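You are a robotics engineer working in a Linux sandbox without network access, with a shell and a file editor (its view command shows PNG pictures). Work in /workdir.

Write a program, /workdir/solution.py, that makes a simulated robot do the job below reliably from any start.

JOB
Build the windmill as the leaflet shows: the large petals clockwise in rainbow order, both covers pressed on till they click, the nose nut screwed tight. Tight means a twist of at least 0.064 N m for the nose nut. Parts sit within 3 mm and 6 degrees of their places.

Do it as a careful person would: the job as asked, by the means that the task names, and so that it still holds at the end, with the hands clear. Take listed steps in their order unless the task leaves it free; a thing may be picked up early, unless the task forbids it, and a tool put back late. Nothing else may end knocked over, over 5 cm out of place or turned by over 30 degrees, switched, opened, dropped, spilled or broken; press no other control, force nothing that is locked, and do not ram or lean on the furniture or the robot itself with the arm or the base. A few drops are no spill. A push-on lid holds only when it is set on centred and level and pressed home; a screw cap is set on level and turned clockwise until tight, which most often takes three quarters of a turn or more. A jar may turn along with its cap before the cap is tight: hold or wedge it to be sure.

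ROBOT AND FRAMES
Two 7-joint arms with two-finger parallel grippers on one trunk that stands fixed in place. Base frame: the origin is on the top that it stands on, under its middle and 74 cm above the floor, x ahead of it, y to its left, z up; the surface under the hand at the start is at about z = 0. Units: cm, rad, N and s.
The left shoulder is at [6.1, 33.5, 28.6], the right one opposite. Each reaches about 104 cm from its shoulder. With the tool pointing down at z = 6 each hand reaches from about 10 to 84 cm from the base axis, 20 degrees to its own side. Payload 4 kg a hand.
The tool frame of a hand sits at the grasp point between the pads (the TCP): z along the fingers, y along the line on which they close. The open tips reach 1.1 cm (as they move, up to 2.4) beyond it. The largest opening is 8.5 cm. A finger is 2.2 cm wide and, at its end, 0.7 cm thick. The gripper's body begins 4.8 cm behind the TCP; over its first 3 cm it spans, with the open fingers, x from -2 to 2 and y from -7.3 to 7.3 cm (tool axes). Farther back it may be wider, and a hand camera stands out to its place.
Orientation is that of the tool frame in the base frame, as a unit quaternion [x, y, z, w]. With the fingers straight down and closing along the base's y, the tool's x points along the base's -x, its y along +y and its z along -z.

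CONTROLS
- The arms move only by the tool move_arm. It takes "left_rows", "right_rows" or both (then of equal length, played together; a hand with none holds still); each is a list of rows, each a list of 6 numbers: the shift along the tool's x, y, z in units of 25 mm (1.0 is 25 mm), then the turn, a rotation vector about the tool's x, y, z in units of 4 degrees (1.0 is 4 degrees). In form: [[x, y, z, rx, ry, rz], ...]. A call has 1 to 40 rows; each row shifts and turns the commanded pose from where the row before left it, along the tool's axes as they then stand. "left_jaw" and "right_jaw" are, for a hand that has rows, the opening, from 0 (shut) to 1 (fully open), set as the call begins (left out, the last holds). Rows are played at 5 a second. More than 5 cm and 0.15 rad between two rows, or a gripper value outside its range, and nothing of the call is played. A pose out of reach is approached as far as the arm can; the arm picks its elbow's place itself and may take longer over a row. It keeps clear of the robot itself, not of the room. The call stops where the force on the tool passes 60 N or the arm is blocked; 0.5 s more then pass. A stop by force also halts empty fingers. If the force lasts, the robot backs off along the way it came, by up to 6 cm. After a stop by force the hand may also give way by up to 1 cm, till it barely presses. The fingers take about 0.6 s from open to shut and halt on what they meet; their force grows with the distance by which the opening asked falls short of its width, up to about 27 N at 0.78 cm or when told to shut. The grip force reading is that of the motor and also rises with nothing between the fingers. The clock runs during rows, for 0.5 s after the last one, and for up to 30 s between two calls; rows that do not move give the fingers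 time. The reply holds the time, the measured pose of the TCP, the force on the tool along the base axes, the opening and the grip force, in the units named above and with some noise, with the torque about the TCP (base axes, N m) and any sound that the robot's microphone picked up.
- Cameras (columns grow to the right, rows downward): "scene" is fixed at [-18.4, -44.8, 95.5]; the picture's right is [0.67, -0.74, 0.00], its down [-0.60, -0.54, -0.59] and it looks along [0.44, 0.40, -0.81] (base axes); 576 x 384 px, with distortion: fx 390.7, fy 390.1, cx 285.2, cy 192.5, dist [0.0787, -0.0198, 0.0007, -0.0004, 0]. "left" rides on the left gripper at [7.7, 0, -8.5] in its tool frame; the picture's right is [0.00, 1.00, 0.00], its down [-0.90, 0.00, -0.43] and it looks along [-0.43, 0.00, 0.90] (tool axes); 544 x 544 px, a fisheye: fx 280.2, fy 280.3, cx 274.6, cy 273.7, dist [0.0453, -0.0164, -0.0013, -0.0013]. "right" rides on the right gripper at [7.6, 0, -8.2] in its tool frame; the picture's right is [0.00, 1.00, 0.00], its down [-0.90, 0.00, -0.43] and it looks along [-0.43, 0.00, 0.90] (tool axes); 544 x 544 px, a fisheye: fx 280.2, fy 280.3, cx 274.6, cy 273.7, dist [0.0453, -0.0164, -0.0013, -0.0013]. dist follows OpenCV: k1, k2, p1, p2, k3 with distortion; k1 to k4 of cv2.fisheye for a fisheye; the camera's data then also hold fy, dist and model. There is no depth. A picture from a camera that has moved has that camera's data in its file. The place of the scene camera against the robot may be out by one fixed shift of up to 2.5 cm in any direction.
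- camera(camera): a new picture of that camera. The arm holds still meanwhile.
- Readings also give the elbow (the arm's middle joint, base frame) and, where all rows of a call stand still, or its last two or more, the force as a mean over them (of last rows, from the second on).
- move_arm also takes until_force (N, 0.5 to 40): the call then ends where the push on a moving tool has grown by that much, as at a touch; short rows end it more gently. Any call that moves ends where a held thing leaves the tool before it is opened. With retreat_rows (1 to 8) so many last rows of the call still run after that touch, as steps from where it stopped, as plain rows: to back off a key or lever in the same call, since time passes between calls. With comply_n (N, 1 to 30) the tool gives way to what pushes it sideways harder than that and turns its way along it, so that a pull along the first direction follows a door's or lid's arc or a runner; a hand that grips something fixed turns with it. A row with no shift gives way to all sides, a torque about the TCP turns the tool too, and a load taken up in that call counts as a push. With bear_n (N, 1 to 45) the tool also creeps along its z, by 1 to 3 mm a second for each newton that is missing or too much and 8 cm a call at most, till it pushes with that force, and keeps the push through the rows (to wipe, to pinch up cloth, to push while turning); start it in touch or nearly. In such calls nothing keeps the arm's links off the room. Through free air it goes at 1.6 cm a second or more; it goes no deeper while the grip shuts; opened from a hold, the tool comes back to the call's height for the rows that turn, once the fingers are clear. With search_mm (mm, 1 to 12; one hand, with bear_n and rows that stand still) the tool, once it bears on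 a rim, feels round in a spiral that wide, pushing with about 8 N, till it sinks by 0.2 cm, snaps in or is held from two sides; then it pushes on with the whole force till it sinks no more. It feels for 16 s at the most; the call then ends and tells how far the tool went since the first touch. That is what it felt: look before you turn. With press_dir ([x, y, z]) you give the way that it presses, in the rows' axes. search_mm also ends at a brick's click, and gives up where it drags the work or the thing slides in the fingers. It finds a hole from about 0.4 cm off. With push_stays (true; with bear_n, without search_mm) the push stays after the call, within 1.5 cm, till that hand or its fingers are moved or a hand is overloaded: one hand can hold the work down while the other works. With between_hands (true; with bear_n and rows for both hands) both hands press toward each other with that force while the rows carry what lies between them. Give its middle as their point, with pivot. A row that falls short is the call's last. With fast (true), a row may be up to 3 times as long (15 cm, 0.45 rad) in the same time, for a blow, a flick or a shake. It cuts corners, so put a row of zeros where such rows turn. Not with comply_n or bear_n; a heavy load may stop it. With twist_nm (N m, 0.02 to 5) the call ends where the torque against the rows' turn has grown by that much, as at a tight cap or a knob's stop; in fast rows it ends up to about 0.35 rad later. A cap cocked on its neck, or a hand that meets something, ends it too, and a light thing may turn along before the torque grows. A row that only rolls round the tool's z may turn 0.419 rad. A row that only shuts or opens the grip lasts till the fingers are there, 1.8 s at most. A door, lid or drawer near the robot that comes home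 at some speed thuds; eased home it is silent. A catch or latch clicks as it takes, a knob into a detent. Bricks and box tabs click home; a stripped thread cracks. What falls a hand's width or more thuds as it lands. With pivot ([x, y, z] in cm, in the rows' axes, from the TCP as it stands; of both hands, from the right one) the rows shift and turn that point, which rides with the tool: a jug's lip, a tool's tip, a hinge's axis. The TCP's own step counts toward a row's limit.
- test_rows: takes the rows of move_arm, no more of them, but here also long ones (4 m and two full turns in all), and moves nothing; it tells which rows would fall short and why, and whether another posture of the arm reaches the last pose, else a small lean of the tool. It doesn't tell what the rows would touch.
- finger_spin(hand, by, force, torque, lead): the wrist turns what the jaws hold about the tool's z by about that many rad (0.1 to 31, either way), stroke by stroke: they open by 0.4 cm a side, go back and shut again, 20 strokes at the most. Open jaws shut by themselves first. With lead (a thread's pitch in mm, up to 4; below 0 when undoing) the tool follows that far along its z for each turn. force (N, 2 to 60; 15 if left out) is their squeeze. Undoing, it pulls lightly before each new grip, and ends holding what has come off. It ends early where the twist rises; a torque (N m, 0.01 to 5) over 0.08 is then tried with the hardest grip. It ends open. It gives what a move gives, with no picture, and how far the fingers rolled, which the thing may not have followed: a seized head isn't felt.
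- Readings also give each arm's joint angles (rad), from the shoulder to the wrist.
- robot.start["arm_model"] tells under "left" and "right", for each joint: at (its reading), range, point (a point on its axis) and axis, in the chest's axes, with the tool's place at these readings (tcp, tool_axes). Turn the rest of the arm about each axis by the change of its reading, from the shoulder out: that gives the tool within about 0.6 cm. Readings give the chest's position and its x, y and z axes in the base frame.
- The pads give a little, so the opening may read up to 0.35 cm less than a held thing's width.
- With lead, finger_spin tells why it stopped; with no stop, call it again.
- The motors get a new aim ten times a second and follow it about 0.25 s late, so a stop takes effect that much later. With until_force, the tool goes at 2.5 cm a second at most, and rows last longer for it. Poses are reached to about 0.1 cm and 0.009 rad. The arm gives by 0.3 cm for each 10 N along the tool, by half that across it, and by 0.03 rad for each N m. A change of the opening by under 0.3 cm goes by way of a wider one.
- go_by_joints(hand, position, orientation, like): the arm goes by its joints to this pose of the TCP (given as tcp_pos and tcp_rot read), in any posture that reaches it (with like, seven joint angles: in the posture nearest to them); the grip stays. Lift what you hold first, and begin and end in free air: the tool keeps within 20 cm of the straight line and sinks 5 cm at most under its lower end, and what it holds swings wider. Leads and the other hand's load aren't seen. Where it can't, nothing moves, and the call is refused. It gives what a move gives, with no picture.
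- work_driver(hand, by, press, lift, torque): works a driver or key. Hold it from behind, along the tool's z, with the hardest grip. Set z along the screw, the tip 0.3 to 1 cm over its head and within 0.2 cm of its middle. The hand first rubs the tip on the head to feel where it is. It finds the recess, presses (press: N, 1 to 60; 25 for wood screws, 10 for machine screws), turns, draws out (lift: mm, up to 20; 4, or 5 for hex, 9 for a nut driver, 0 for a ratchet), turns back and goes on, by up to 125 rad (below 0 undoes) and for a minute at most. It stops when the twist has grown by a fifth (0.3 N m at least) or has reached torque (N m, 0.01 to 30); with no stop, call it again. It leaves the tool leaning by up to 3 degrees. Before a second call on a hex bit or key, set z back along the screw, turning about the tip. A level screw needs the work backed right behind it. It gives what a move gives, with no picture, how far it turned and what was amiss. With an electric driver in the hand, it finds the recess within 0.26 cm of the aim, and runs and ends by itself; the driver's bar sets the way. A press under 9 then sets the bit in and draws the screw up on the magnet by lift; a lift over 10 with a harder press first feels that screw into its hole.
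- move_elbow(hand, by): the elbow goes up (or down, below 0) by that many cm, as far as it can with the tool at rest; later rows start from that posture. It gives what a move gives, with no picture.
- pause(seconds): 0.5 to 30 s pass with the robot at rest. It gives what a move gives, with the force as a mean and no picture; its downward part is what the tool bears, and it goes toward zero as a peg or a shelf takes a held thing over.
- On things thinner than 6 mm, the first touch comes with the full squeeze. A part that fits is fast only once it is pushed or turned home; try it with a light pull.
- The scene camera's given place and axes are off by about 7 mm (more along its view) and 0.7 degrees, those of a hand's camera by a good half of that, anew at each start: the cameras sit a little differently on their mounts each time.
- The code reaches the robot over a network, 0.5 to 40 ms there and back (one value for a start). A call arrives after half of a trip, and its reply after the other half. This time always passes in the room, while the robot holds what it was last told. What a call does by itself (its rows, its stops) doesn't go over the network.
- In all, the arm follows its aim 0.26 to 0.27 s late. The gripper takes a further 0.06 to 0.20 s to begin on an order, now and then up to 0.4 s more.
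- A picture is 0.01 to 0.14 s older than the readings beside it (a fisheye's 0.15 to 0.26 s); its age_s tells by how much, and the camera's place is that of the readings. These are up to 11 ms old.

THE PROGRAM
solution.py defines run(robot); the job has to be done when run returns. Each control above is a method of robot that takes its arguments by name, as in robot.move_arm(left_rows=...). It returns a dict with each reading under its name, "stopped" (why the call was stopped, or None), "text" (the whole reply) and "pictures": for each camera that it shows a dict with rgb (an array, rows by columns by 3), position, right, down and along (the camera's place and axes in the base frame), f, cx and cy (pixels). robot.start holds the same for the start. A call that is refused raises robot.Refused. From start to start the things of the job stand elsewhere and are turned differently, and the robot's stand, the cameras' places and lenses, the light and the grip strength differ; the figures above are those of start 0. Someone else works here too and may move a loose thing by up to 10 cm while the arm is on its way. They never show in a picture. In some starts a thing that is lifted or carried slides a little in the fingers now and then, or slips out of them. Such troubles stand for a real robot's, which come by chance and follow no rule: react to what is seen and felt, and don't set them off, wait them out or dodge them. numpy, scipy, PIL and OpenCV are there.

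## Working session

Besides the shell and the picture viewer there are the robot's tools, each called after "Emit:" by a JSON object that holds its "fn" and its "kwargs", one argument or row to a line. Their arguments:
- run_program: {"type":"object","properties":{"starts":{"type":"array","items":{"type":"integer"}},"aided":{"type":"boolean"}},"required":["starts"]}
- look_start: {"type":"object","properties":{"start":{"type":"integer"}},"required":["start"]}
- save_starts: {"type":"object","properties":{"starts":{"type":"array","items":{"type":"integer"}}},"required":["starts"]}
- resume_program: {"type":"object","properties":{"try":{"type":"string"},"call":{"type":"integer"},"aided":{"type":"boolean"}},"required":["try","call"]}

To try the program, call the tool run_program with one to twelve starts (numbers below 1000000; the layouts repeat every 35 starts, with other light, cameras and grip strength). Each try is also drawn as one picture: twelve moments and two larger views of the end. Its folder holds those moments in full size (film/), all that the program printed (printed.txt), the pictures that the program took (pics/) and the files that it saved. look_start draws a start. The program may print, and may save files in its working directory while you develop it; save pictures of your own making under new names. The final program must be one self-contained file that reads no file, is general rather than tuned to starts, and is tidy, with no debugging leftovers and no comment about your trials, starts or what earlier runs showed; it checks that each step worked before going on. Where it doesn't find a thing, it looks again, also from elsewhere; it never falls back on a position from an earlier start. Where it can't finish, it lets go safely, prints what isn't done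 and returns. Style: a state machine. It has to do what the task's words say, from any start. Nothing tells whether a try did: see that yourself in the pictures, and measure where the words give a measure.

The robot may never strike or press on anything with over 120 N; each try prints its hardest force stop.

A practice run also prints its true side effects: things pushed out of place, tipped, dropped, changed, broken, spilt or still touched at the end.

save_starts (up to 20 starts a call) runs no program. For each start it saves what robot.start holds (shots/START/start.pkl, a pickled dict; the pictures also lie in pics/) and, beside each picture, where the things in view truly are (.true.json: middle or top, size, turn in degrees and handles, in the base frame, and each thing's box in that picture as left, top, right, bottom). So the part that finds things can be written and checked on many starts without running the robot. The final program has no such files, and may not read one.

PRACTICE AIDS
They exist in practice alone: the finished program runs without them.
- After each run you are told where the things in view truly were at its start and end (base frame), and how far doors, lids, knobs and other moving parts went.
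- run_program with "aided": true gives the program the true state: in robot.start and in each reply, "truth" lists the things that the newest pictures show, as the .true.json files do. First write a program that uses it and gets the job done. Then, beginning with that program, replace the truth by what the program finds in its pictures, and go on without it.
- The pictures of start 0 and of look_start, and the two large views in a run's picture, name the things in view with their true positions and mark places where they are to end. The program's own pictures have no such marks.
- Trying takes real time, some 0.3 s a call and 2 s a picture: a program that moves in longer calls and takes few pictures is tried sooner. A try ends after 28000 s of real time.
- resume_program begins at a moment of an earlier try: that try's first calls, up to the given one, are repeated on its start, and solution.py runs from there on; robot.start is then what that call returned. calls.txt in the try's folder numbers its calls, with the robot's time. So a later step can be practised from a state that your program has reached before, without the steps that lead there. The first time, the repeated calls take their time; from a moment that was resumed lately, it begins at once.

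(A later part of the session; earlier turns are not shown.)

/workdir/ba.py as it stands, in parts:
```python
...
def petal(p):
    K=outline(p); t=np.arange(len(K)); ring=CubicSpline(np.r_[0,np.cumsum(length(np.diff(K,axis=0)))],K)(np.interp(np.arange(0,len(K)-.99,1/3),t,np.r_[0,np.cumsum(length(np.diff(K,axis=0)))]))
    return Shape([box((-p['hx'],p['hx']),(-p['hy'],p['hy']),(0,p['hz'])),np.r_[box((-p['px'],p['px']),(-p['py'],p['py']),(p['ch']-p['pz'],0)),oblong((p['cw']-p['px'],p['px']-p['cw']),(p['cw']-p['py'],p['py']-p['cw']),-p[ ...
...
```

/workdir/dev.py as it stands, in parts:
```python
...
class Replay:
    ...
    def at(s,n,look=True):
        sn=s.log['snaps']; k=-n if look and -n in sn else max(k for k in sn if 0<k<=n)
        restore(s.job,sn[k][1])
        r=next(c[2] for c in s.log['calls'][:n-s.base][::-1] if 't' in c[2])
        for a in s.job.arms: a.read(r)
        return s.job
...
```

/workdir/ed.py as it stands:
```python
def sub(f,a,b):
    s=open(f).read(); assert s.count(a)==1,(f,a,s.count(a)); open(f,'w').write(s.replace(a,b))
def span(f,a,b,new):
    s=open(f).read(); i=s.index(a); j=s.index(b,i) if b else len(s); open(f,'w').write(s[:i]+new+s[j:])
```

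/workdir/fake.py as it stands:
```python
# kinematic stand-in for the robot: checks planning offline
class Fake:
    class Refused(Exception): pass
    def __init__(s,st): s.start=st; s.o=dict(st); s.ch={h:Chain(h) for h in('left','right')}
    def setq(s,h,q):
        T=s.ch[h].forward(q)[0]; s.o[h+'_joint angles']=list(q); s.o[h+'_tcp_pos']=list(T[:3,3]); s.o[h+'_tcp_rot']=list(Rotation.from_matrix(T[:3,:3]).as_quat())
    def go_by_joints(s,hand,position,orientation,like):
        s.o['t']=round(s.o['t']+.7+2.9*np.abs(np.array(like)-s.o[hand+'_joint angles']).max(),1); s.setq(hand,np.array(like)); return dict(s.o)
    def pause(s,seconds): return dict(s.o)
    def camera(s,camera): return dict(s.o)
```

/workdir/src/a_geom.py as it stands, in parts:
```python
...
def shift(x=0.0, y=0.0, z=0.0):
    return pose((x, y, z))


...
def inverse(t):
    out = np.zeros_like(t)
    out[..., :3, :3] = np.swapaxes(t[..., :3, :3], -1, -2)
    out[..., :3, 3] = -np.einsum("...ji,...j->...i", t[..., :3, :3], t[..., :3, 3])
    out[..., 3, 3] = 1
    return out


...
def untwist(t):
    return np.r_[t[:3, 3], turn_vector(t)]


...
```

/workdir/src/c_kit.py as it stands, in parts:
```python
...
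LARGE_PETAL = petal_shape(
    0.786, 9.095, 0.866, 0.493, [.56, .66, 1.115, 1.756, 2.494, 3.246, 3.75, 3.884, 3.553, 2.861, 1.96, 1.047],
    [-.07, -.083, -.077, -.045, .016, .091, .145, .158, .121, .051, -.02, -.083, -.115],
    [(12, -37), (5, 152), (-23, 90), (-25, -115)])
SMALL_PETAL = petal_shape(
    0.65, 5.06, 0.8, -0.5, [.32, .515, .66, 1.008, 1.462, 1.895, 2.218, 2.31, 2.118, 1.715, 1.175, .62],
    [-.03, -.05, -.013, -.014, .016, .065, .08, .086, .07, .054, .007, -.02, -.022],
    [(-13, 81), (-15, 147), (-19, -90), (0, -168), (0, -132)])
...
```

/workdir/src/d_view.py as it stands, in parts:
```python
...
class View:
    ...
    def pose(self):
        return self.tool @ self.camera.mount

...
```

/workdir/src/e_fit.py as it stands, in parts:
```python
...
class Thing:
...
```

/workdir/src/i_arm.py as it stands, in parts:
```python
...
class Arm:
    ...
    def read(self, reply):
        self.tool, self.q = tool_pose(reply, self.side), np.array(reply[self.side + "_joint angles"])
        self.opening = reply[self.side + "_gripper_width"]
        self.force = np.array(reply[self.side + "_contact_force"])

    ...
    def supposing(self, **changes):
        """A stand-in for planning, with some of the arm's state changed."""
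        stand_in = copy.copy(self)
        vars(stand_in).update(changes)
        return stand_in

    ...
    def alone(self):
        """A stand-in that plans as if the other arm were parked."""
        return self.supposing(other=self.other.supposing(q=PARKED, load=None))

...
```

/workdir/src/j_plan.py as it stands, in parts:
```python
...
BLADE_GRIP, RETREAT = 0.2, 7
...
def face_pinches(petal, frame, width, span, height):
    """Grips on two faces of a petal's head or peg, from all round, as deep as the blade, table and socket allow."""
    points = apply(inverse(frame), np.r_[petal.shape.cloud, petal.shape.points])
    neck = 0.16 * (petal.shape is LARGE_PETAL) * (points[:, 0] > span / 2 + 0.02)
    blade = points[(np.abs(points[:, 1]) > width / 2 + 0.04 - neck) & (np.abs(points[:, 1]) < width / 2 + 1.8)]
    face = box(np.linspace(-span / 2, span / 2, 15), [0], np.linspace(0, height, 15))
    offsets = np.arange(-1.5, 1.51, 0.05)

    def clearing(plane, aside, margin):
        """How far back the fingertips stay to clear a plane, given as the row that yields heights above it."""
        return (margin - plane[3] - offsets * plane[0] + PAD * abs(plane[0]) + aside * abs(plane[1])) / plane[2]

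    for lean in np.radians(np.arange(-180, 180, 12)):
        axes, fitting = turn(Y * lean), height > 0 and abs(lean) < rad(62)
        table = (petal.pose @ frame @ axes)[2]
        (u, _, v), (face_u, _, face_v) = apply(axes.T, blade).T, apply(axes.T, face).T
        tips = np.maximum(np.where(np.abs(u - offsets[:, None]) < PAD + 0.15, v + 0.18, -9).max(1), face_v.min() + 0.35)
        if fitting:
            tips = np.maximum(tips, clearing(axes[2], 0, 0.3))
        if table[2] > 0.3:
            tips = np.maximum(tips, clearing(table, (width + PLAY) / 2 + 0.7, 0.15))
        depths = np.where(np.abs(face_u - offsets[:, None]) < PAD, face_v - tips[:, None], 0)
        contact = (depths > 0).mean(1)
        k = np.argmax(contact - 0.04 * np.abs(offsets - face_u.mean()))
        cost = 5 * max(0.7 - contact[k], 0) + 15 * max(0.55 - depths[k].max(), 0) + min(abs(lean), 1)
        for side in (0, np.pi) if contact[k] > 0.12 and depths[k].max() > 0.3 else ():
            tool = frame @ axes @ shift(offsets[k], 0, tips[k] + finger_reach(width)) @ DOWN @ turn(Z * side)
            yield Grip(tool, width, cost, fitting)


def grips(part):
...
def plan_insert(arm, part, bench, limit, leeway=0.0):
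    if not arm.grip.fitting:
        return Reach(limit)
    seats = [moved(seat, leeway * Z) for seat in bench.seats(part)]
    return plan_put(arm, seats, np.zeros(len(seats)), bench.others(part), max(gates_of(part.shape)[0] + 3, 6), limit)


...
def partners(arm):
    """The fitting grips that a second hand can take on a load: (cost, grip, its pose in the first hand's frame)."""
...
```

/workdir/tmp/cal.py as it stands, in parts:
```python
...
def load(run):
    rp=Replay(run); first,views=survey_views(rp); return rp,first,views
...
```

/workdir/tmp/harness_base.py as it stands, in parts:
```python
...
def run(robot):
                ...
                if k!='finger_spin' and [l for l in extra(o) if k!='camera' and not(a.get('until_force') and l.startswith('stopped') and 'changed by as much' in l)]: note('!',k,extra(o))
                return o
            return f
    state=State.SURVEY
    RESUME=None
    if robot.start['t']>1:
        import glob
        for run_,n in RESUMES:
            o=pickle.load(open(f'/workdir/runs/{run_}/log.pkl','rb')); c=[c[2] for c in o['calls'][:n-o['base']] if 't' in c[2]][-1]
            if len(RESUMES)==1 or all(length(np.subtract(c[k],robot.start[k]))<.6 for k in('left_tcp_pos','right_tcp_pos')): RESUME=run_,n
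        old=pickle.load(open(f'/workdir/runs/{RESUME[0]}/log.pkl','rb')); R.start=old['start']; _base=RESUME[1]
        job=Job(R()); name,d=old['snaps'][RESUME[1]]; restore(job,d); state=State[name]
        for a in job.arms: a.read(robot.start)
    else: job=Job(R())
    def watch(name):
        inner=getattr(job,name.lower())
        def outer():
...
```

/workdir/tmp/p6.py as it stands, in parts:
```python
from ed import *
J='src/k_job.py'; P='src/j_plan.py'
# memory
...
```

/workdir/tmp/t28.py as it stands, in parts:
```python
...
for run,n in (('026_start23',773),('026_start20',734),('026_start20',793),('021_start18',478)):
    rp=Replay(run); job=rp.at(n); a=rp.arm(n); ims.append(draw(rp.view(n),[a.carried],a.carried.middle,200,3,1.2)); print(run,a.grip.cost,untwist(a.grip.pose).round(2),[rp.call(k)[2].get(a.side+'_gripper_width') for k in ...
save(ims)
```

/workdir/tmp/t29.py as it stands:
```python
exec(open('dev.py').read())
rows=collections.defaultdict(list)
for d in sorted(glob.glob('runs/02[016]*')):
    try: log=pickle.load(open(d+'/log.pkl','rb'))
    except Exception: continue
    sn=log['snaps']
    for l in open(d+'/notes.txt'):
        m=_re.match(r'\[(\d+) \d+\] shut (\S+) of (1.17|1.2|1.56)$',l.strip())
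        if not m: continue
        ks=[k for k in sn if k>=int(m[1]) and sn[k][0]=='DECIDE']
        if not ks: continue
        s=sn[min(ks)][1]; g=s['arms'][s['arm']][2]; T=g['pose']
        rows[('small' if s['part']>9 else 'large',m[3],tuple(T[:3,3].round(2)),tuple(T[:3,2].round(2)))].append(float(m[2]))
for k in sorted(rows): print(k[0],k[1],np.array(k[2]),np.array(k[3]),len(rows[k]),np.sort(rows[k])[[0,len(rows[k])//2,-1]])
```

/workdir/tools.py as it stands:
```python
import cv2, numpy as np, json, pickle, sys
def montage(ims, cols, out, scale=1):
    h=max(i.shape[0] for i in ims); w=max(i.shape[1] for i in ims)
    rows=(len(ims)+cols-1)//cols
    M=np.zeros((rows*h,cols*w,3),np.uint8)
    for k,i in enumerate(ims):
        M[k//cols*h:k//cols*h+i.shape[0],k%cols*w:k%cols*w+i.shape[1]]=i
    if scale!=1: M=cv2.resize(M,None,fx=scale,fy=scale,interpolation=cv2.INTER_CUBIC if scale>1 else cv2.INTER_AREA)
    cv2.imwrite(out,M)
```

```bash
cd /workdir && cat > tmp/t30.py <<'E'
exec(open('dev.py').read())
for run,n in (('026_start20',734),('021_start18',478)):
    rp=Replay(run); job=rp.at(n,False); b=job.bench
    p=Thing('p',SMALL_PETAL,WHITE,shift(z=20))
    for g in grips(p):
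        if g.fitting and g.cost<1.2 and g.pose[1,1]*g.pose[1,1]>=0: print(g.width,'%.2f'%g.cost,g.pose[:3,3].round(2),g.pose[:3,2].round(2),g.pose[:3,0].round(2))
    break
rp=Replay('021_start18')
for k,(st,s) in sorted(rp.log['snaps'].items()):
    if k>0 and st=='DECIDE' and s['part']>9 and s['part']<13:
        job=rp.at(k,False); a=job.arm
        if a.grip.width==BLADE_GRIP:
            ps=partners(a); print(k,len(ps))
            for c,g,rel in ps[:6]:
                loaded=a.other.alone.supposing(load=job.part.at(inverse(g.pose)),grip=g,opening=g.width)
                print('   %.2f'%c,g.width,g.pose[:3,3].round(2),g.pose[:3,2].round(2),'%.1f'%plan_insert(loaded,job.part,job.bench,99).cost)
E
python3 tmp/t30.py > tmp/o_before.txt; PYTHONPATH=. python3 - <<'E'
from ed import *
sub('src/j_plan.py',"neck = 0.16 * (petal.shape is LARGE_PETAL) * (points[:, 0] > span / 2 + 0.02)","neck = 0.16 * (points[:, 0] > span / 2 + 0.02)")
E
python3 tmp/t30.py > tmp/o_after.txt; cat tmp/o_before.txt; echo ======; cat tmp/o_after.txt; python3 tmp/t29.py
```

```text
1.17 0.49 [-0.36  0.    2.9 ] [ 0.21  0.   -0.98] [-0.98  0.   -0.21]
1.17 0.49 [-0.36  0.    2.9 ] [ 0.21  0.   -0.98] [0.98 0.   0.21]
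1.17 0.00 [0.   0.   2.77] [ 0.  0. -1.] [-1.  0. -0.]
1.17 0.00 [0.   0.   2.77] [ 0.  0. -1.] [1. 0. 0.]
1.17 0.38 [0.21 0.   2.9 ] [-0.21  0.   -0.98] [-0.98  0.    0.21]
1.17 0.38 [0.21 0.   2.9 ] [-0.21  0.   -0.98] [ 0.98  0.   -0.21]
1.17 1.03 [0.55 0.   2.96] [-0.41  0.   -0.91] [-0.91  0.    0.41]
1.17 1.03 [0.55 0.   2.96] [-0.41  0.   -0.91] [ 0.91  0.   -0.41]
454 6
   0.12 1.17 [0.   0.   2.77] [ 0.  0. -1.] 1.8
   0.12 1.17 [0.   0.   2.77] [ 0.  0. -1.] 2.0
   0.90 1.17 [0.21 0.   2.9 ] [-0.21  0.   -0.98] 3.3
   0.90 1.17 [0.21 0.   2.9 ] [-0.21  0.   -0.98] 3.0
   1.09 1.17 [-0.36  0.    2.9 ] [ 0.21  0.   -0.98] 3.1
   1.09 1.17 [-0.36  0.    2.9 ] [ 0.21  0.   -0.98] 2.8
531 6
   0.29 1.17 [0.   0.   2.77] [ 0.  0. -1.] 2.0
   0.29 1.17 [0.   0.   2.77] [ 0.  0. -1.] 1.8
   1.11 1.17 [-0.36  0.    2.9 ] [ 0.21  0.   -0.98] 3.1
   1.11 1.17 [-0.36  0.    2.9 ] [ 0.21  0.   -0.98] 3.1
   1.21 1.17 [0.21 0.   2.9 ] [-0.21  0.   -0.98] 3.2
   1.21 1.17 [0.21 0.   2.9 ] [-0.21  0.   -0.98] 2.8
581 6
   0.36 1.17 [0.   0.   2.77] [ 0.  0. -1.] 1.9
   0.36 1.17 [0.   0.   2.77] [ 0.  0. -1.] 2.0
   0.84 1.17 [0.21 0.   2.9 ] [-0.21  0.   -0.98] 99.0
   0.84 1.17 [0.21 0.   2.9 ] [-0.21  0.   -0.98] 99.0
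   1.48 1.17 [-0.36  0.    2.9 ] [ 0.21  0.   -0.98] 3.1
   1.48 1.17 [-0.36  0.    2.9 ] [ 0.21  0.   -0.98] 3.3
======
1.17 0.80 [-0.72  0.    2.9 ] [ 0.21  0.   -0.98] [-0.98  0.   -0.21]
1.17 0.80 [-0.72  0.    2.9 ] [ 0.21  0.   -0.98] [0.98 0.   0.21]
1.17 0.00 [-0.3   0.    2.77] [ 0.  0. -1.] [-1.  0. -0.]
1.17 0.00 [-0.3   0.    2.77] [ 0.  0. -1.] [1. 0. 0.]
1.17 0.46 [0.05 0.   2.9 ] [-0.21  0.   -0.98] [-0.98  0.    0.21]
1.17 0.46 [0.05 0.   2.9 ] [-0.21  0.   -0.98] [ 0.98  0.   -0.21]
1.17 1.03 [0.44 0.   2.96] [-0.41  0.   -0.91] [-0.91  0.    0.41]
1.17 1.03 [0.44 0.   2.96] [-0.41  0.   -0.91] [ 0.91  0.   -0.41]
454 6
   0.12 1.17 [-0.3   0.    2.77] [ 0.  0. -1.] 99.0
   0.12 1.17 [-0.3   0.    2.77] [ 0.  0. -1.] 99.0
   1.08 1.17 [0.05 0.   2.9 ] [-0.21  0.   -0.98] 99.0
   1.08 1.17 [0.05 0.   2.9 ] [-0.21  0.   -0.98] 99.0
   1.71 1.17 [-0.72  0.    2.9 ] [ 0.21  0.   -0.98] 99.0
   1.71 1.17 [-0.72  0.    2.9 ] [ 0.21  0.   -0.98] 99.0
531 6
   0.29 1.17 [-0.3   0.    2.77] [ 0.  0. -1.] 99.0
   0.29 1.17 [-0.3   0.    2.77] [ 0.  0. -1.] 99.0
   1.39 1.17 [0.05 0.   2.9 ] [-0.21  0.   -0.98] 99.0
   1.39 1.17 [0.05 0.   2.9 ] [-0.21  0.   -0.98] 99.0
   1.74 1.17 [-0.72  0.    2.9 ] [ 0.21  0.   -0.98] 99.0
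   1.74 1.17 [-0.72  0.    2.9 ] [ 0.21  0.   -0.98] 99.0
581 6
   0.15 1.17 [-0.3   0.    2.77] [ 0.  0. -1.] 99.0
   0.15 1.17 [-0.3   0.    2.77] [ 0.  0. -1.] 99.0
   1.02 1.17 [0.05 0.   2.9 ] [-0.21  0.   -0.98] 99.0
   1.02 1.17 [0.05 0.   2.9 ] [-0.21  0.   -0.98] 99.0
   1.83 1.17 [-0.72  0.    2.9 ] [ 0.21  0.   -0.98] 99.0
   1.83 1.17 [-0.72  0.    2.9 ] [ 0.21  0.   -0.98] 99.0
large 1.17 [-1.79  0.    1.32] [ 0.95  0.   -0.31] 1 [1.17 1.17 1.17]
large 1.17 [-1.17  0.    2.74] [ 0.74  0.   -0.67] 7 [1.19 1.22 1.23]
large 1.17 [-1.04  0.    3.07] [ 0.41  0.   -0.91] 2 [1.18 1.2  1.2 ]
large 1.17 [-0.82  0.    2.9 ] [ 0.21  0.   -0.98] 4 [1.19 1.22 1.22]
large 1.17 [-0.4   0.    2.77] [ 0.  0. -1.] 12 [1.17 1.2  1.25]
large 1.17 [-0.05  0.    2.9 ] [-0.21  0.   -0.98] 50 [1.16 1.2  1.25]
large 1.17 [0.33 0.   2.96] [-0.41  0.   -0.91] 4 [1.19 1.2  1.2 ]
large 1.17 [0.57 0.   2.9 ] [-0.59  0.   -0.81] 3 [1.19 1.19 1.23]
large 1.2 [ 0.    0.97 -2.63] [-0.   -0.74  0.67] 2 [1.18 1.21 1.21]
large 1.56 [-0.   -1.28  3.38] [ 0.    0.21 -0.98] 1 [1.62 1.62 1.62]
large 1.56 [-0.   -1.21  3.33] [ 0.    0.41 -0.91] 2 [1.57 1.6  1.6 ]
large 1.56 [-0.   -1.08  3.45] [ 0.    0.59 -0.81] 19 [1.58 1.6  1.64]
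small 1.17 [0.   0.   2.77] [ 0.  0. -1.] 39 [1.21 1.25 1.32]
small 1.2 [-0.   -1.46 -2.34] [0.   0.87 0.5 ] 2 [1.17 1.22 1.22]
small 1.2 [-0.   -0.   -2.77] [0. 0. 1.] 2 [1.17 1.21 1.21]
small 1.2 [ 0.    2.49 -1.1 ] [-0.   -0.99 -0.1 ] 2 [1.19 1.21 1.21]
small 1.56 [0.   1.23 3.26] [-0.   -0.41 -0.91] 2 [1.59 1.61 1.61]
```

```bash
cd /workdir && cat > tmp/t31.py <<'E'
exec(open('dev.py').read())
rows=[]
for d in sorted(glob.glob('runs/0[12][0-9]*')):
    try: log=pickle.load(open(d+'/log.pkl','rb')); sn=log['snaps']; base=log['base']
    except Exception: continue
    keys=sorted(k for k in sn if k>0)
    for i,k in enumerate(keys):
        st,s=sn[k]
        try:
            if st!='DECIDE' or not 9<s['part']<13: continue
            a=s['arms'][s['arm']]; g=a[2]
            if g['width']!=1.17 or abs(g['pose'][0,3])>0.01: continue
            side=('left','right')[s['arm']]
            w=[c[2].get(side+'_gripper_width') for c in log['calls'][k-base-4:k-base+14]]; w=[x for x in w if x is not None]
            out=[]
            for k2 in keys[i:i+3]:
                l=sn[k2][1]['arms'][s['arm']][1]
                out.append((sn[k2][0],None if l is None else untwist(inverse(g['pose'])@inverse(l if isinstance(l,np.ndarray) else l['pose']))[[0,2,4]].round(2)*np.sign(g['pose'][0,0])))
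            print(d[5:],k,w[0],w[-1],np.sign(g['pose'][0,0]),*out[1:])
        except Exception as e: print(d,k,repr(e)); break
E
sed -n '/def snap/,/def run(robot)/p' tmp/harness_base.py | head -50; python3 tmp/t31.py | cut -c1-170 | tail -70
```

```text
def snapshot(job):
    b=job.bench; ix=b.parts.index; nm={id(v):k for k,v in SHAPES.items()}
    return dict(fx=[(t.name,nm[id(t.shape)],t.colour,t.pose) for t in b.fixtures],parts=[p.pose for p in b.parts],built=[ix(p) for p in b.built],
      sockets={ix(p):k for p,k in b.sockets.items()},last={ix(p):k for p,k in b.last_seen.items()},clear=[ix(p) for p in job.clear_of_rotor],top=job.room.rotor_top,due=job.inspection_due,clicked=[ix(p) for p in job.clicked],
      part=ix(job.part) if job.part else None,arm=job.arms.index(job.arm) if job.arm else None,clearing=job.clearing,
      arms=[(a.camera.mount,a.load.pose if a.load else None,dict(vars(a.grip)) if a.grip else None) for a in job.arms])
def restore(job,d):
    b=job.bench
    b.fixtures=[Thing(n,SHAPES[s],c,p) for n,s,c,p in d['fx']]; b.axle,b.leaflet=b.fixtures[1:3]
    for p,q in zip(b.parts,d['parts']): b.place(p,q)
    b.built=[b.parts[i] for i in d['built']]; b.sockets={b.parts[i]:k for i,k in d['sockets'].items()}; b.last_seen={b.parts[i]:k for i,k in d['last'].items()}
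    job.clear_of_rotor={b.parts[i] for i in d['clear']}; job.room.rotor_top=d['top']; job.inspection_due=d.get('due',False); job.clicked={b.parts[i] for i in d.get('clicked',[])}; job.room.axle=b.foot; job.room.leaflet=b.leaflet.pose
    job.part=None if d['part'] is None else b.parts[d['part']]; job.arm=None if d['arm'] is None else job.arms[d['arm']]; job.clearing=d['clearing']
    for a,(m,l,g) in zip(job.arms,d['arms']):
        a.camera.mount=m; a.load=None if l is None else job.part.at(l); a.grip=g and Grip(**g)
def run(robot):
014_start4 659 1.27 1.79 1.0 ('CHOOSE', None) ('DECIDE', None)
014_start8 517 1.28 1.84 1.0 ('CHOOSE', None) ('DECIDE', array([ 5.73,  2.61, -0.66]))
014_start8 574 1.28 1.28 1.0 ('CHOOSE', None) ('DECIDE', None)
014_start8 628 1.24 1.24 -1.0 ('CHOOSE', None) ('DECIDE', None)
015_start15 530 1.28 1.28 -1.0 ('CHOOSE', None) ('DECIDE', None)
015_start15 585 1.22 1.22 1.0 ('CHOOSE', None) ('DECIDE', array([2.55, 2.99, 0.35]))
015_start15 641 1.23 1.79 1.0 ('CHOOSE', None) ('DECIDE', None)
015_start5 661 1.23 1.85 1.0 ('CHOOSE', None) ('DECIDE', None)
015_start5 718 1.27 1.81 -1.0 ('CHOOSE', None) ('DECIDE', None)
015_start5 772 1.28 1.81 1.0 ('CHOOSE', None) ('DECIDE', None)
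015_start7 529 1.24 1.78 -1.0 ('CHOOSE', None) ('DECIDE', None)
015_start7 586 1.26 1.8 1.0 ('CHOOSE', None) ('DECIDE', None)
015_start7 639 1.26 1.8 -1.0 ('CHOOSE', None) ('DECIDE', None)
016_start10 473 1.25 1.84 -1.0 ('CHOOSE', None) ('DECIDE', None)
016_start10 526 1.27 1.84 1.0 ('CHOOSE', None) ('DECIDE', None)
016_start10 585 1.24 1.84 -1.0 ('CHOOSE', None) ('DECIDE', None)
016_start13 579 1.26 1.92 -1.0 ('CHOOSE', None) ('DECIDE', array([ 4.06, -3.21, -2.64]))
016_start13 630 1.28 1.28 -1.0 ('CHOOSE', None) ('DECIDE', None)
016_start13 690 1.19 1.81 1.0 ('CHOOSE', None) ('DECIDE', None)
016_start2 683 1.24 1.79 -1.0 ('CHOOSE', None) ('DECIDE', None)
016_start2 757 1.18 1.79 1.0 ('CHOOSE', None) ('DECIDE', None)
016_start2 821 1.24 1.18 1.0 ('CHOOSE', None) ('DECIDE', None)
016_start6 493 1.28 1.2 1.0 ('CHOOSE', None) ('DECIDE', array([ 4.02,  3.19, -2.63]))
016_start6 549 1.28 1.84 -1.0 ('CHOOSE', None) ('DECIDE', None)
016_start6 606 1.24 1.84 1.0 ('CHOOSE', None) ('DECIDE', None)
016_start9 591 1.24 1.24 1.0 ('CHOOSE', None) ('DECIDE', None)
016_start9 669 1.27 1.84 -1.0 ('CHOOSE', None) ('CHOOSE', None)
016_start9 832 1.3 1.24 1.0 ('CHOOSE', None) ('DECIDE', None)
020_start11 501 2.03 1.8 1.0 ('CHOOSE', None) ('DECIDE', array([ 4.11,  3.22, -0.05]))
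020_start11 554 1.25 1.25 1.0 ('CHOOSE', None) ('DECIDE', None)
020_start11 613 1.27 1.23 -1.0 ('CHOOSE', None) ('CHOOSE', None)
020_start12 581 1.23 1.23 -1.0 ('CHOOSE', None) ('DECIDE', array([ 4.75, -3.07, -2.28]))
020_start12 631 1.24 1.24 1.0 ('CHOOSE', None) ('DECIDE', array([ 3.96,  3.2 , -0.05]))
020_start12 690 1.27 1.27 1.0 ('CHOOSE', None) ('CHOOSE', None)
020_start14 523 1.24 1.24 1.0 ('CHOOSE', None) ('DECIDE', array([ 4.73,  3.06, -2.27]))
020_start14 587 1.25 1.25 1.0 ('CHOOSE', None) ('DECIDE', None)
020_start14 647 1.25 1.25 1.0 ('CHOOSE', None) ('CHOOSE', None)
020_start16 560 1.27 1.27 -1.0 ('CHOOSE', None) ('DECIDE', None)
020_start16 616 1.24 1.24 1.0 ('CHOOSE', None) ('DECIDE', array([ 4.1 ,  3.22, -2.64]))
020_start16 672 1.26 1.84 -1.0 ('CHOOSE', None) ('CHOOSE', None)
020_start3 744 1.22 1.86 1.0 ('CHOOSE', None) ('DECIDE', array([ 4.75,  3.06, -2.28]))
020_start3 798 1.28 1.28 1.0 ('DECIDE', array([-0.  , -0.03,  0.02])) ('DECIDE', array([-0.  , -0.04,  0.02]))
020_start3 809 1.28 1.28 1.0 ('DECIDE', array([-0.  , -0.04,  0.02])) ('DECIDE', array([-0.01, -0.04,  0.02]))
020_start3 820 1.28 1.28 1.0 ('DECIDE', array([-0.01, -0.04,  0.02]))
020_start3 824 1.28 1.28 1.0
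021_start17 580 1.3 1.3 1.0 ('CHOOSE', None) ('DECIDE', None)
021_start17 618 2.08 1.24 1.0 ('CHOOSE', None) ('DECIDE', array([ 4.73,  3.07, -2.27]))
021_start17 676 1.28 1.28 -1.0 ('CHOOSE', None) ('CHOOSE', None)
021_start18 476 1.29 1.82 -1.0 ('CHOOSE', None) ('CHOOSE', None)
021_start18 548 1.24 1.78 1.0 ('CHOOSE', None) ('DECIDE', array([3.32, 3.16, 2.44]))
021_start18 604 1.24 1.22 -1.0 ('CHOOSE', None) ('CHOOSE', None)
021_start19 527 1.23 1.23 -1.0 ('CHOOSE', None) ('DECIDE', None)
021_start2 490 1.3 1.86 1.0 ('CHOOSE', None) ('DECIDE', None)
021_start2 553 1.25 1.86 1.0 ('CHOOSE', None) ('DECIDE', None)
021_start2 610 1.23 1.23 -1.0 ('CHOOSE', None) ('CHOOSE', None)
021_start3 591 1.25 1.22 -1.0 ('CHOOSE', None) ('DECIDE', array([ 3.98, -3.19, -2.63]))
021_start3 645 1.32 1.32 -1.0 ('CHOOSE', None) ('DECIDE', None)
021_start3 703 1.23 1.23 1.0 ('CHOOSE', None) ('CHOOSE', None)
026_start20 658 1.24 0.0 -1.0 ('CHOOSE', None) ('CHOOSE', None)
026_start20 732 1.24 0.0 1.0 ('CHOOSE', None) ('CHOOSE', None)
026_start20 791 1.22 1.22 1.0 ('CHOOSE', None) ('DECIDE', None)
026_start20 849 1.24 0.0 -1.0 ('CHOOSE', None) ('CHOOSE', None)
026_start20 941 1.22 1.22 -1.0 ('CHOOSE', None) ('DECIDE', None)
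026_start20 997 1.27 1.17 1.0 ('CHOOSE', None) ('CHOOSE', None)
026_start23 771 1.23 0.0 1.0 ('CHOOSE', None) ('CHOOSE', None)
026_start23 950 1.23 0.0 -1.0 ('CHOOSE', None) ('CHOOSE', None)
026_start24 704 1.26 1.26 1.0 ('CHOOSE', None) ('DECIDE', array([ 3.92,  3.19, -2.64]))
026_start24 760 1.27 1.27 -1.0 ('CHOOSE', None) ('CHOOSE', None)
026_start24 846 1.28 1.28 -1.0 ('CHOOSE', None) ('DECIDE', array([ 4.77, -3.08, -2.28]))
026_start24 904 1.21 1.21 1.0 ('CHOOSE', None) ('CHOOSE', None)
```

```bash
cd /workdir && cat tmp/drops.py; awk -F'[][ ]' '$2>=640 && $2<=870' runs/026_start20/notes.txt | cut -c1-150 | grep -v "refused\|rest?" | head -90; echo; awk -F'[][ ]' '($2>=760 && $2<=790) || ($2>=940 && $2<=970)' runs/026_start23/notes.txt | cut -c1-150 | head -40
```

```text
def EXPERIMENT(job):
    rnd=np.random.default_rng(int(abs(job.arms[0].tool[:3,3].sum())*100)+SEED); doom=[None]; done=set()
    def drop(arm,why):
        doom[0]=None; note('FORCED',why,job.part.name,arm.carried.middle.round(1))
        load,arm.load=arm.load,None
        arm.set_opening(arm.opening+3); arm.load=load; arm.set_opening(0); note('FORCED but still held',arm.opening)
    take,travel,gate,thread=job.take,Arm.travel,job.pass_gate,job.find_thread
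    def take2(arm,place,held):
        take(arm,place,held)
        if job.part not in done and len(done)<MOST and rnd.random()<CHANCE[job.part.shape in HUBS]:
            done.add(job.part); doom[0]=rnd.choice(['transit','transit','transit','hover']+['fake']*2*(arm.grip.width==BLADE_GRIP))
    def travel2(arm,route):
        if arm.load and doom[0]=='fake':
            doom[0]=None; note('FORCED fake'); arm.opening=0; raise Trouble('it has slipped out of the fingers')
        if arm.load and doom[0]=='transit':
            k=rnd.integers(len(route)); a=([arm.q]+route)[k]
            travel(arm,route[:k]+[a+(route[k]-a)*rnd.uniform(.15,1)]); drop(arm,'transit')
        travel(arm,route)
    def before(inner):
        def outer(*a):
            if doom[0]=='hover': job.arm.glide(moved(job.arm.tool,rnd.uniform([-.5,-.5,0],[.5,.5,2]))); drop(job.arm,'hover')
            return inner(*a)
        return outer
    job.take,Arm.travel,job.pass_gate,job.find_thread=take2,travel2,before(gate),before(thread)
SEED,MOST,CHANCE=0,5,(0.4,0.2)
[641 1161] hold [0.72 0. 0.02] False 0.79 0.18
[641 1161] HAND_OVER
[651 1182] find_hold 2 0.46 [ 0.1 -0. -0.02 0.04 -0.05 0.01]
[654 1187] shut 1.24 of 1.17
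[660 1197] hold [0.33 0.02 0.02] False 0.38 1.24
[666 1209] find_hold 2 0.48 [-0.03 0.02 0.1 0.01 0.01 -0. ]
[666 1209] INSERT
[668 1215] FORCED transit small petal 1 [30.9 7.9 23.3]
[669 1216] ! move_arm ['heard: thud']
[670 1218] TROUBLE it has slipped out of the fingers
[670 1218] RECOVER
[670 1218] SEARCH
[681 1240] in seat? [0. 0. 0.02]
[681 1240] found small petal 1 [6.906 8.848 1.369] 2.29
[681 1240] INSPECT
[694 1265] hub 0.69 0.017 [0 0 0]
[694 1265] seated? small hub 0.69 1918 [ 0.05 0.05 -0.03] [-0. 0.01 0. ]
[694 1265] PLAN small petal 1  right cost 15.5 w 1.2 dir [-0. -0.87 -0.5 ] [7. 9. 1.]
[703 1283] confirm 0.83 374 0.84 [-0.01 0.02 -0. 0.01 0. -0. ]
[709 1290] shut 1.17 of 1.2
[713 1294] hold [0.98 0.03 0. ] False 0.99 1.17
[713 1294] HAND_OVER
[724 1328] find_hold 2 0.79 [-0.03 0.05 0.05 0. -0.01 0.01]
[728 1334] shut 1.24 of 1.17
[734 1343] hold [0.68 0.02 0.03] False 0.78 1.24
[734 1343] INSERT
[735 1350] ! go_by_joints ['heard: thud', 'stopped (left hand): the held thing left the tool; the commanded pose is now the measured one']
[735 1350] TROUBLE it has slipped out of the fingers
[735 1350] RECOVER
[735 1350] SEARCH
[744 1370] in seat? [0.03 0. 0. ]
[744 1370] found small petal 1 [ 28.454 -20.652 1.68 ] 1.58
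[744 1370] INSPECT
[755 1397] hub 0.68 -0.004 [0 0 0]
[755 1397] seated? small hub 0.69 1916 [ 0.07 0.06 -0.03] [-0.01 0.01 -0. ]
[755 1397] PLAN small petal 1  right cost 13.9 w 0.2 dir [ 0.52 0.75 -0.41] [ 28. -21. 2.]
[764 1418] confirm 0.74 166 0.77 [ 0. 0. 0.01 -0. 0. -0.01]
[770 1425] shut 0.16 of 0.2
[774 1428] hold hidden True
[774 1428] HAND_OVER
[784 1449] find_hold 2 0.89 [-0.11 0.01 -0.07 -0.02 0. 0.01]
[787 1454] shut 1.27 of 1.17
[793 1463] hold [0.84 0.03 0.02] False 0.91 1.22
[793 1463] INSERT
[799 1476] hold [0.84 0.01 0.01] False 0.93 1.22
[802 1480] hold [0.87 0. 0. ] False 0.92 1.22
[802 1480] hub 0.58 0.005 [0 0 0]
[805 1484] gate 1.71 [0. 0.] None [-0.04 -0.03 1.18 -0. 0.01 -0. ]
[805 1484] LOWER
[806 1487] down [-0.01 0.09 0.1 0. -0. -0. ] [-0.3 -0.7 0.4] 
[810 1491] hub 0.63 0.033 [1. 0. 0.]
[810 1491] seated? small petal 1 0.94 154 [0.04 0.06 0.16] [-0. 0.04 -0. ]
[810 1491] PLAN small petal 2  right cost 13.0 w 0.2 dir [ 0.09 0.87 -0.48] [ 42. -33. 1.]
[820 1510] confirm 0.73 132 0.75 [ 0. 0.01 -0.01 0.01 -0. 0. ]
[825 1516] shut 0.18 of 0.2
[829 1520] hold hidden True
[829 1520] HAND_OVER
[839 1546] find_hold 2 0.87 [-0.02 0.04 -0.05 -0.03 0.03 -0.02]
[845 1553] shut 1.24 of 1.17
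[851 1562] hold [0.87 0.08 0.03] False 0.91 1.24
[851 1562] INSERT
[853 1571] FORCED transit small petal 2 [ 36.2 -13.4 38.7]
[854 1573] ! move_arm ['heard: thud']
[855 1574] TROUBLE it has slipped out of the fingers
[855 1574] RECOVER
[855 1574] SEARCH
[865 1598] in seat? [0. 0.]
[865 1598] found small petal 2 [ 24.059 -26.359 1.449] 1.42
[865 1598] INSPECT

[762 1412] find_hold 2 0.73 [-0.03 -0.07 0.19 0.02 0.03 0.02]
[768 1420] shut 1.23 of 1.17
[773 1428] hold [0.82 0.02 0.04] False 0.89 1.23
[773 1428] INSERT
[774 1431] ! go_by_joints ['heard: thud', 'stopped (left hand): the held thing left the tool; the commanded pose is now the measured one']
[774 1431] TROUBLE it has slipped out of the fingers
[774 1431] RECOVER
[774 1431] SEARCH
[785 1458] in seat? [0. 0. 0.]
[785 1458] found small petal 1 [ 63.166 -27.691 1.139] 2.59
[785 1458] INSPECT
[940 1781] find_hold 2 0.45 [ 0.04 -0.02 -0.01 -0. -0.02 0.01]
[946 1789] shut 1.23 of 1.17
[952 1797] hold [0.33 0.07 0. ] False 0.36 1.23
[956 1810] find_hold 2 0.45 [-0.03 -0.02 -0.07 0.02 0. 0. ]
[956 1810] INSERT
[957 1815] FORCED transit small petal 1 [ 25.5 -23.2 21.3]
[958 1818] ! move_arm ['heard: thud']
[959 1819] TROUBLE it has slipped out of the fingers
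[959 1819] RECOVER
[959 1819] SEARCH
[969 1845] in seat? [0. 0. 0.]
[969 1845] found small petal 1 [ 20.087 -28.721 1.618] 1.59
[969 1845] INSPECT
```

```bash
cd /workdir && cat src/i_arm.py
```

```text
class Trouble(Exception):
    """A step did not go as planned."""


class Refusal(Trouble):
    """The robot turned a call down."""


ABOVE_PARTS = 5.5
EMPTY = 0.07
STILL = [0.0] * 6
PARKED = np.array([0, -0.3, 0, 1.0, 0, 1.2, np.pi / 2])
UPWARD = np.array([0, 2, 0, 0.6, 0, 0, 0])
SWIVELS, WRIST_FLIPS = (a.ravel() for a in np.meshgrid(np.radians(np.arange(-75, 76, 12.5)), [1, -1]))


class Arm:
    """One arm with its gripper and camera. load is the thing that it holds, placed in the tool frame."""

    def __init__(self, robot, side, room):
        self.robot, self.side, self.room = robot, side, room
        self.chain, self.camera = Chain(side), Camera(robot.start, side)
        self.other = self.load = self.grip = None
        self.heard, self.came_by, self.random = "", [], np.random.default_rng(2)
        self.read(robot.start)

    def read(self, reply):
        self.tool, self.q = tool_pose(reply, self.side), np.array(reply[self.side + "_joint angles"])
        self.opening = reply[self.side + "_gripper_width"]
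        self.force = np.array(reply[self.side + "_contact_force"])

    def call(self, control, **arguments):
        try:
            reply = getattr(self.robot, control)(**arguments)
        except self.robot.Refused as refusal:
            raise Refusal(refusal) from None
        self.read(reply)
        self.other.read(reply)
        self.heard += reply.get("heard") or ""
        if self.has_dropped or self.other.has_dropped:
            raise Trouble("it has slipped out of the fingers")
        return reply

    @property
    def has_dropped(self):
        """Whether the fingers that should hold the load have shut on nothing, or on the axle."""
        if self.load is None or not self.grip.width:
            return False
        at_axle = to_post(self.tool[:3, 3], self.room.axle, AXLE_TOP) < 2.5
        return self.opening < (max(self.grip.width - 0.9, EMPTY) if at_axle else EMPTY)

    @property
    def carried(self):
        return self.load.at(self.tool @ self.load.pose)

    @property
    def gripper(self):
        return Thing("gripper", gripper_in_view(self.opening), None, self.tool)

    def supposing(self, **changes):
        """A stand-in for planning, with some of the arm's state changed."""
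        stand_in = copy.copy(self)
        vars(stand_in).update(changes)
        return stand_in

    @property
    def alone(self):
        """A stand-in that plans as if the other arm were parked."""
        return self.supposing(other=self.other.supposing(q=PARKED, load=None))

    def look(self):
        readings = self.call("pause", seconds=0.5)
        return View({**readings, "pictures": self.robot.camera(camera=self.side)["pictures"]}, self.camera)

    # Room to move

    def hand_balls(self):
        tip, half = finger_reach(min(self.opening, FULL_OPENING)), self.opening / 2 + 0.6
        balls = [HAND_BALLS, [[0, side * half, tip - back, 1.7] for side in (-1, 1) for back in (1.1, 3)]]
        if self.load:
            points = self.load.cloud
            cells = np.unique(np.floor(points / 2.5), axis=0, return_inverse=True)[1].ravel()
            for cell in (points[cells == k] for k in range(cells.max() + 1)):
                balls.append([[*cell.mean(0), length(cell - cell.mean(0)).max()]])
        return np.concatenate(balls)

    def clearance(self, q, hand=None):
        """The least distance to anything, for each posture.

        Without hand balls the gripper is at work, and is only kept from the robot's shoulders and its own arm."""
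        centres, radii = self.chain.balls(q, HAND_BALLS if hand is None else hand)
        on_hand, on_gripper = len(ARM_RADII), len(ARM_RADII) + 3
        theirs, their_radii = self.other.chain.balls(self.other.q, self.other.hand_balls())
        apart = (cdist(centres.reshape(-1, 3), theirs) - their_radii - 1.5).min(1).reshape(centres.shape[:-1])
        floor = centres[..., 2] - (3.0 if hand is None else ABOVE_PARTS)
        near = np.min([self.room.to_furniture(centres), self.room.to_windmill(centres), floor, apart], 0)
        if hand is None:
            near[..., on_gripper:] = np.inf
        elif self.load:
            near[..., -1] = np.minimum(near[..., -1], self.room.to_table_edge(centres[..., -1, :]) + radii[-1])
        near = np.minimum(near, to_post(centres, self.other.chain.shoulder, 30) - 6.5)
        near[..., 5:] = np.minimum(near[..., 5:], to_post(centres[..., 5:, :], self.chain.shoulder, 30) - 6.5)
        own = length(centres[..., on_hand:, None, :] - centres[..., None, :4, :]).min(-1) - 6
        near[..., on_hand:] = np.minimum(near[..., on_hand:], own)
        return (near - radii).min(-1)

    def postures(self, tools, hand=None, spare=0.0):
        """For each pose, all postures that were tried, and the strain of each (infinite where it is no good)."""
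        q = self.chain.backward(np.asarray(tools)[:, None], SWIVELS, WRIST_FLIPS)
        margin = joint_margin(q)
        good = margin > 0.07
        clear = np.concatenate([self.clearance(some, hand) for some in np.array_split(q[good], len(q) // 40 + 1)])
        clear -= spare
        strain = np.full(margin.shape, np.inf)
        strain[good] = np.where(clear > 0, 0.3 * np.maximum(3 - clear, 0), np.inf)
        strain += 0.6 * np.abs(SWIVELS) + 5 * np.maximum(0.35 - margin, 0) + 3 * np.maximum(0.4 - np.abs(q[..., 5]), 0)
        return q, strain + 0.5 * (WRIST_FLIPS < 0)

    def effort(self, q):
        return 0.35 * np.abs(q - self.q).max(-1) + 0.1 * np.abs(q - self.q).sum(-1)

    def route(self, goal):
        """Postures between which the joints can run straight from here to the goal, or None."""
        hand, ends = self.hand_balls(), np.array([self.q, goal])
        at_ends = self.clearance(ends, hand)

        def free(a, b):
            line = np.linspace(a, b, int(np.abs(b - a).max() / 0.05) + 3, axis=-2)
            from_ends = np.abs(line[..., None, :] - ends).max(-1)
            needed = np.minimum((at_ends - 0.3 + 6 * from_ends).min(-1), 1.5 - 0.1 * attempt)
            return (self.clearance(line, hand) > needed).all(-1)

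        def shortened(way):
            if len(way) == 1:
                return []
            k = next(k for k in range(len(way) - 1, 0, -1) if k == 1 or free(way[0], way[k]))
            return [way[k]] + shortened(way[k:])

        random, trees = self.random, ([[self.q]], [[goal]])
        for attempt in range(15):
            tips = [np.array([branch[-1] for branch in tree]) for tree in trees]
            detours = [np.array([np.abs(np.diff(b, axis=0)).max(1).sum() for b in tree]) for tree in trees]
            lengths = 1.5 * cdist(*tips, "chebyshev") + detours[0][:, None] + detours[1]
            for i, j in zip(*np.unravel_index(np.argsort(lengths, axis=None)[:40], lengths.shape)):
                if free(tips[0][i], tips[1][j]):
                    return shortened(trees[0][i] + trees[1][j][::-1])
            vias = self.q + (goal - self.q) * np.clip(random.uniform(-0.3, 1.3, (50, 1)), 0, 1)
            vias += 0.1 * min(attempt + 1, 8) * (random.normal(size=vias.shape) - np.outer(random.random(50), UPWARD))
            vias = vias[(joint_margin(vias) > 0.07) & (self.clearance(vias, hand) > 1.5)]
            vias = np.array([*vias, *self.came_by])
            for tree, tip, detour in zip(trees, tips, detours) if len(vias) else ():
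                near = (cdist(vias, tip, "chebyshev") + 0.5 * detour).argmin(1)
                tree += [tree[k] + [via] for via, k, good in zip(vias, near, free(tip[near], vias)) if good]
        return None

    # Moves

    def travel(self, route):
        self.came_by = [self.q, *route[:-1]]
        for q in route:
            self._swing(self.q, q)

    def go(self, goal):
        route = self.route(goal)
        if not route:
            raise Trouble(f"the {self.side} arm has no free way")
        self.travel(route)

    def _swing(self, start, goal):
        """Goes by the joints, in stretches that keep the tool near its straight way and that the robot accepts."""
        tools = self.chain.forward(np.linspace(start, goal, 15))[0]
        way, span = tools[:, :3, 3], np.abs(goal - start).max()
        stray = length(way - np.linspace(way[0], way[-1], 15)).max()
        direct = stray < 13 and way[:, 2].min() > min(way[0, 2], way[-1, 2]) - 3 and span < 2.8
        if direct and self._jump(goal):
            return
        if span > 0.3:
            self._swing(start, (start + goal) / 2)
            self._swing((start + goal) / 2, goal)
        elif self.glide(*tools[7::7])["stopped"]:
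            raise Trouble(f"the {self.side} arm was stopped on its way")

    def _jump(self, goal):
        target = self.chain.forward(goal)[0]
        for _ in range(3):
            try:
                reply = self.call("go_by_joints", hand=self.side, position=target[:3, 3].tolist(), like=goal.tolist(),
                                  orientation=Rotation.from_matrix(target[:3, :3]).as_quat().tolist())
            except Refusal:
                note("refused", self.side, self.q, goal)  #D
                return False
            if reply["stopped"] and "left the tool" not in reply["stopped"]:
                raise Trouble(f"the {self.side} arm was stopped: {reply['stopped']}")
            if gap(self.tool, target)[0] < 1.0:
                return True
        raise Trouble(f"the {self.side} arm did not arrive")

    def go_to_one_of(self, tools, costs):
        """Goes to the pose that is best by its cost and by the arm's ease; tells whether there was one."""
        q, strain = self.postures(tools, self.hand_balls(), spare=1.2)
        total = strain + self.effort(q) + np.asarray(costs)[:, None]
        for k in np.argsort(total, axis=None)[:8]:
            route = np.isfinite(total.flat[k]) and self.route(q.reshape(-1, 7)[k])
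            if route:
                self.travel(route)
                return True
        return False

    @property
    def parked(self):
        return np.r_[PARKED[:6], np.clip(self.q[6], -2.5, 2.5)]

    def park(self):
        if np.abs(self.q - self.parked).max() > 0.25:
            self.go(self.parked)

    def glide(self, *goals, step=1.5, opening=None, **limits):
        """Moves the tool straight through the goals, from where it is measured to be."""
        poses = [self.tool]
        for goal in goals:
            poses += between(poses[-1], goal, step, 0.06 * step)
        rows = [(untwist(inverse(a) @ b) / np.repeat([2.5, rad(4)], 3)).tolist() for a, b in zip(poses, poses[1:])]
        for k in range(0, len(rows), 40):
            reply = self.play(rows[k:k + 40], opening, **limits)
            if reply["stopped"]:
                break
        return reply

    def settle(self, goal, **limits):
        """Glides to a pose slowly, and makes up for what it fell short."""
        for _ in range(4):
            reply = self.glide(goal, step=0.4, **limits)
            distance, angle = gap(self.tool, goal)
            if reply["stopped"] or distance < 0.06 and angle < 0.012:
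                break

    def lower(self, by, force, step=0.15):
        """Goes straight down; tells whether it met something."""
        return bool(self.glide(moved(self.tool, -by * Z), step=step, until_force=force)["stopped"])

    def ease(self):
        """Goes up till the hand no longer presses."""
        for _ in range(10):
            if self.force[2] < 3.5:
                break
            row = np.r_[self.tool[2, :3] * min(self.force[2] / 25, 0.6) / 2.5, 0, 0, 0]
            self.play([row.tolist()] + [STILL] * 2)

    def rub(self):
        """Makes two small circles while pressing lightly."""
        ring = [moved(self.tool, point) for point in circle(0.15, -0.35, 8)]
        self.glide(*ring, *ring[::-1], moved(self.tool, -0.35 * Z))
        self.ease()

    def _straight(self, direction, most):
        """The postures, 1 cm apart, through which the arm has room to take the tool in a direction."""
        trail, floor = [self.q], min(self.clearance(self.q), 0) - 0.5
        for far in range(1, most + 1):
            q = self.chain.follow(trail[-1], moved(self.tool, far * direction))[-1]
            if joint_margin(q) < 0.03 or self.clearance(q) < floor:
                break
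            trail.append(q)
        return np.array(trail)

    def back_off(self, by):
        far = len(self._straight(backward(self.tool, 1), by)) - 1
        if far:
            self.glide(self.tool @ shift(z=-far))

    def rise(self, least=0):
        """Goes straight up until the hand is in free air, or as near to that as it can get."""
        clear = self.clearance(self._straight(Z, 20), self.hand_balls())
        height = max(np.argmax(clear >= min(0.5, clear.max() - 0.2)), min(least, len(clear) - 1))
        goal = moved(self.tool, height * Z)
        if height and self.glide(moved(self.tool, min(height, 2) * Z), until_force=15)["stopped"]:
            raise Trouble(f"the {self.side} hand is held back")
        if height > 2:
            self.glide(goal)

    def play(self, rows, opening=None, **limits):
        jaw = {} if opening is None else {self.side + "_jaw": float(np.clip(opening / FULL_OPENING, 0, 1))}
        return self.call("move_arm", **{self.side + "_rows": rows}, **jaw, **limits)

    def set_opening(self, opening):
        return self.play([STILL] * 3, opening)


def backward(tool, distance):
    return -distance * tool[:3, 2]


def looking(arm, spot, distance, yaw, lean):
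    """The tool pose from which the camera has a spot a little above the middle of its picture."""
    axes = turn(Z * yaw) @ turn(-Y * lean) @ DOWN
    sight = np.array([-math.sin(rad(14)), 0, math.cos(rad(14))])
    return moved(axes, spot - apply(axes, arm.camera.mount[:3, 3] + distance * sight))


def look_at(arm, spot, distance, side=None, lean=0.0):
    """Takes a picture of a spot from as near the wished side and distance as the arm can get.

    The side is an angle; at zero the camera looks back toward the arm's shoulder."""
    back = math.atan2(*(arm.chain.shoulder - spot)[1::-1]) + (side or 0)
    choices = list(itertools.product(np.radians(np.arange(-180, 180, 15)), (-0.25, 0, 0.25), (1, 1.25, 1.6)))
    tools = [looking(arm, spot, distance * far, back + yaw, lean + more) for yaw, more, far in choices]
    costs = [(0 if side is None else 2 * abs(yaw)) + 2.5 * abs(more) + 3 * (far - 1) for yaw, more, far in choices]
    return arm.look() if arm.go_to_one_of(tools, costs) else None
```

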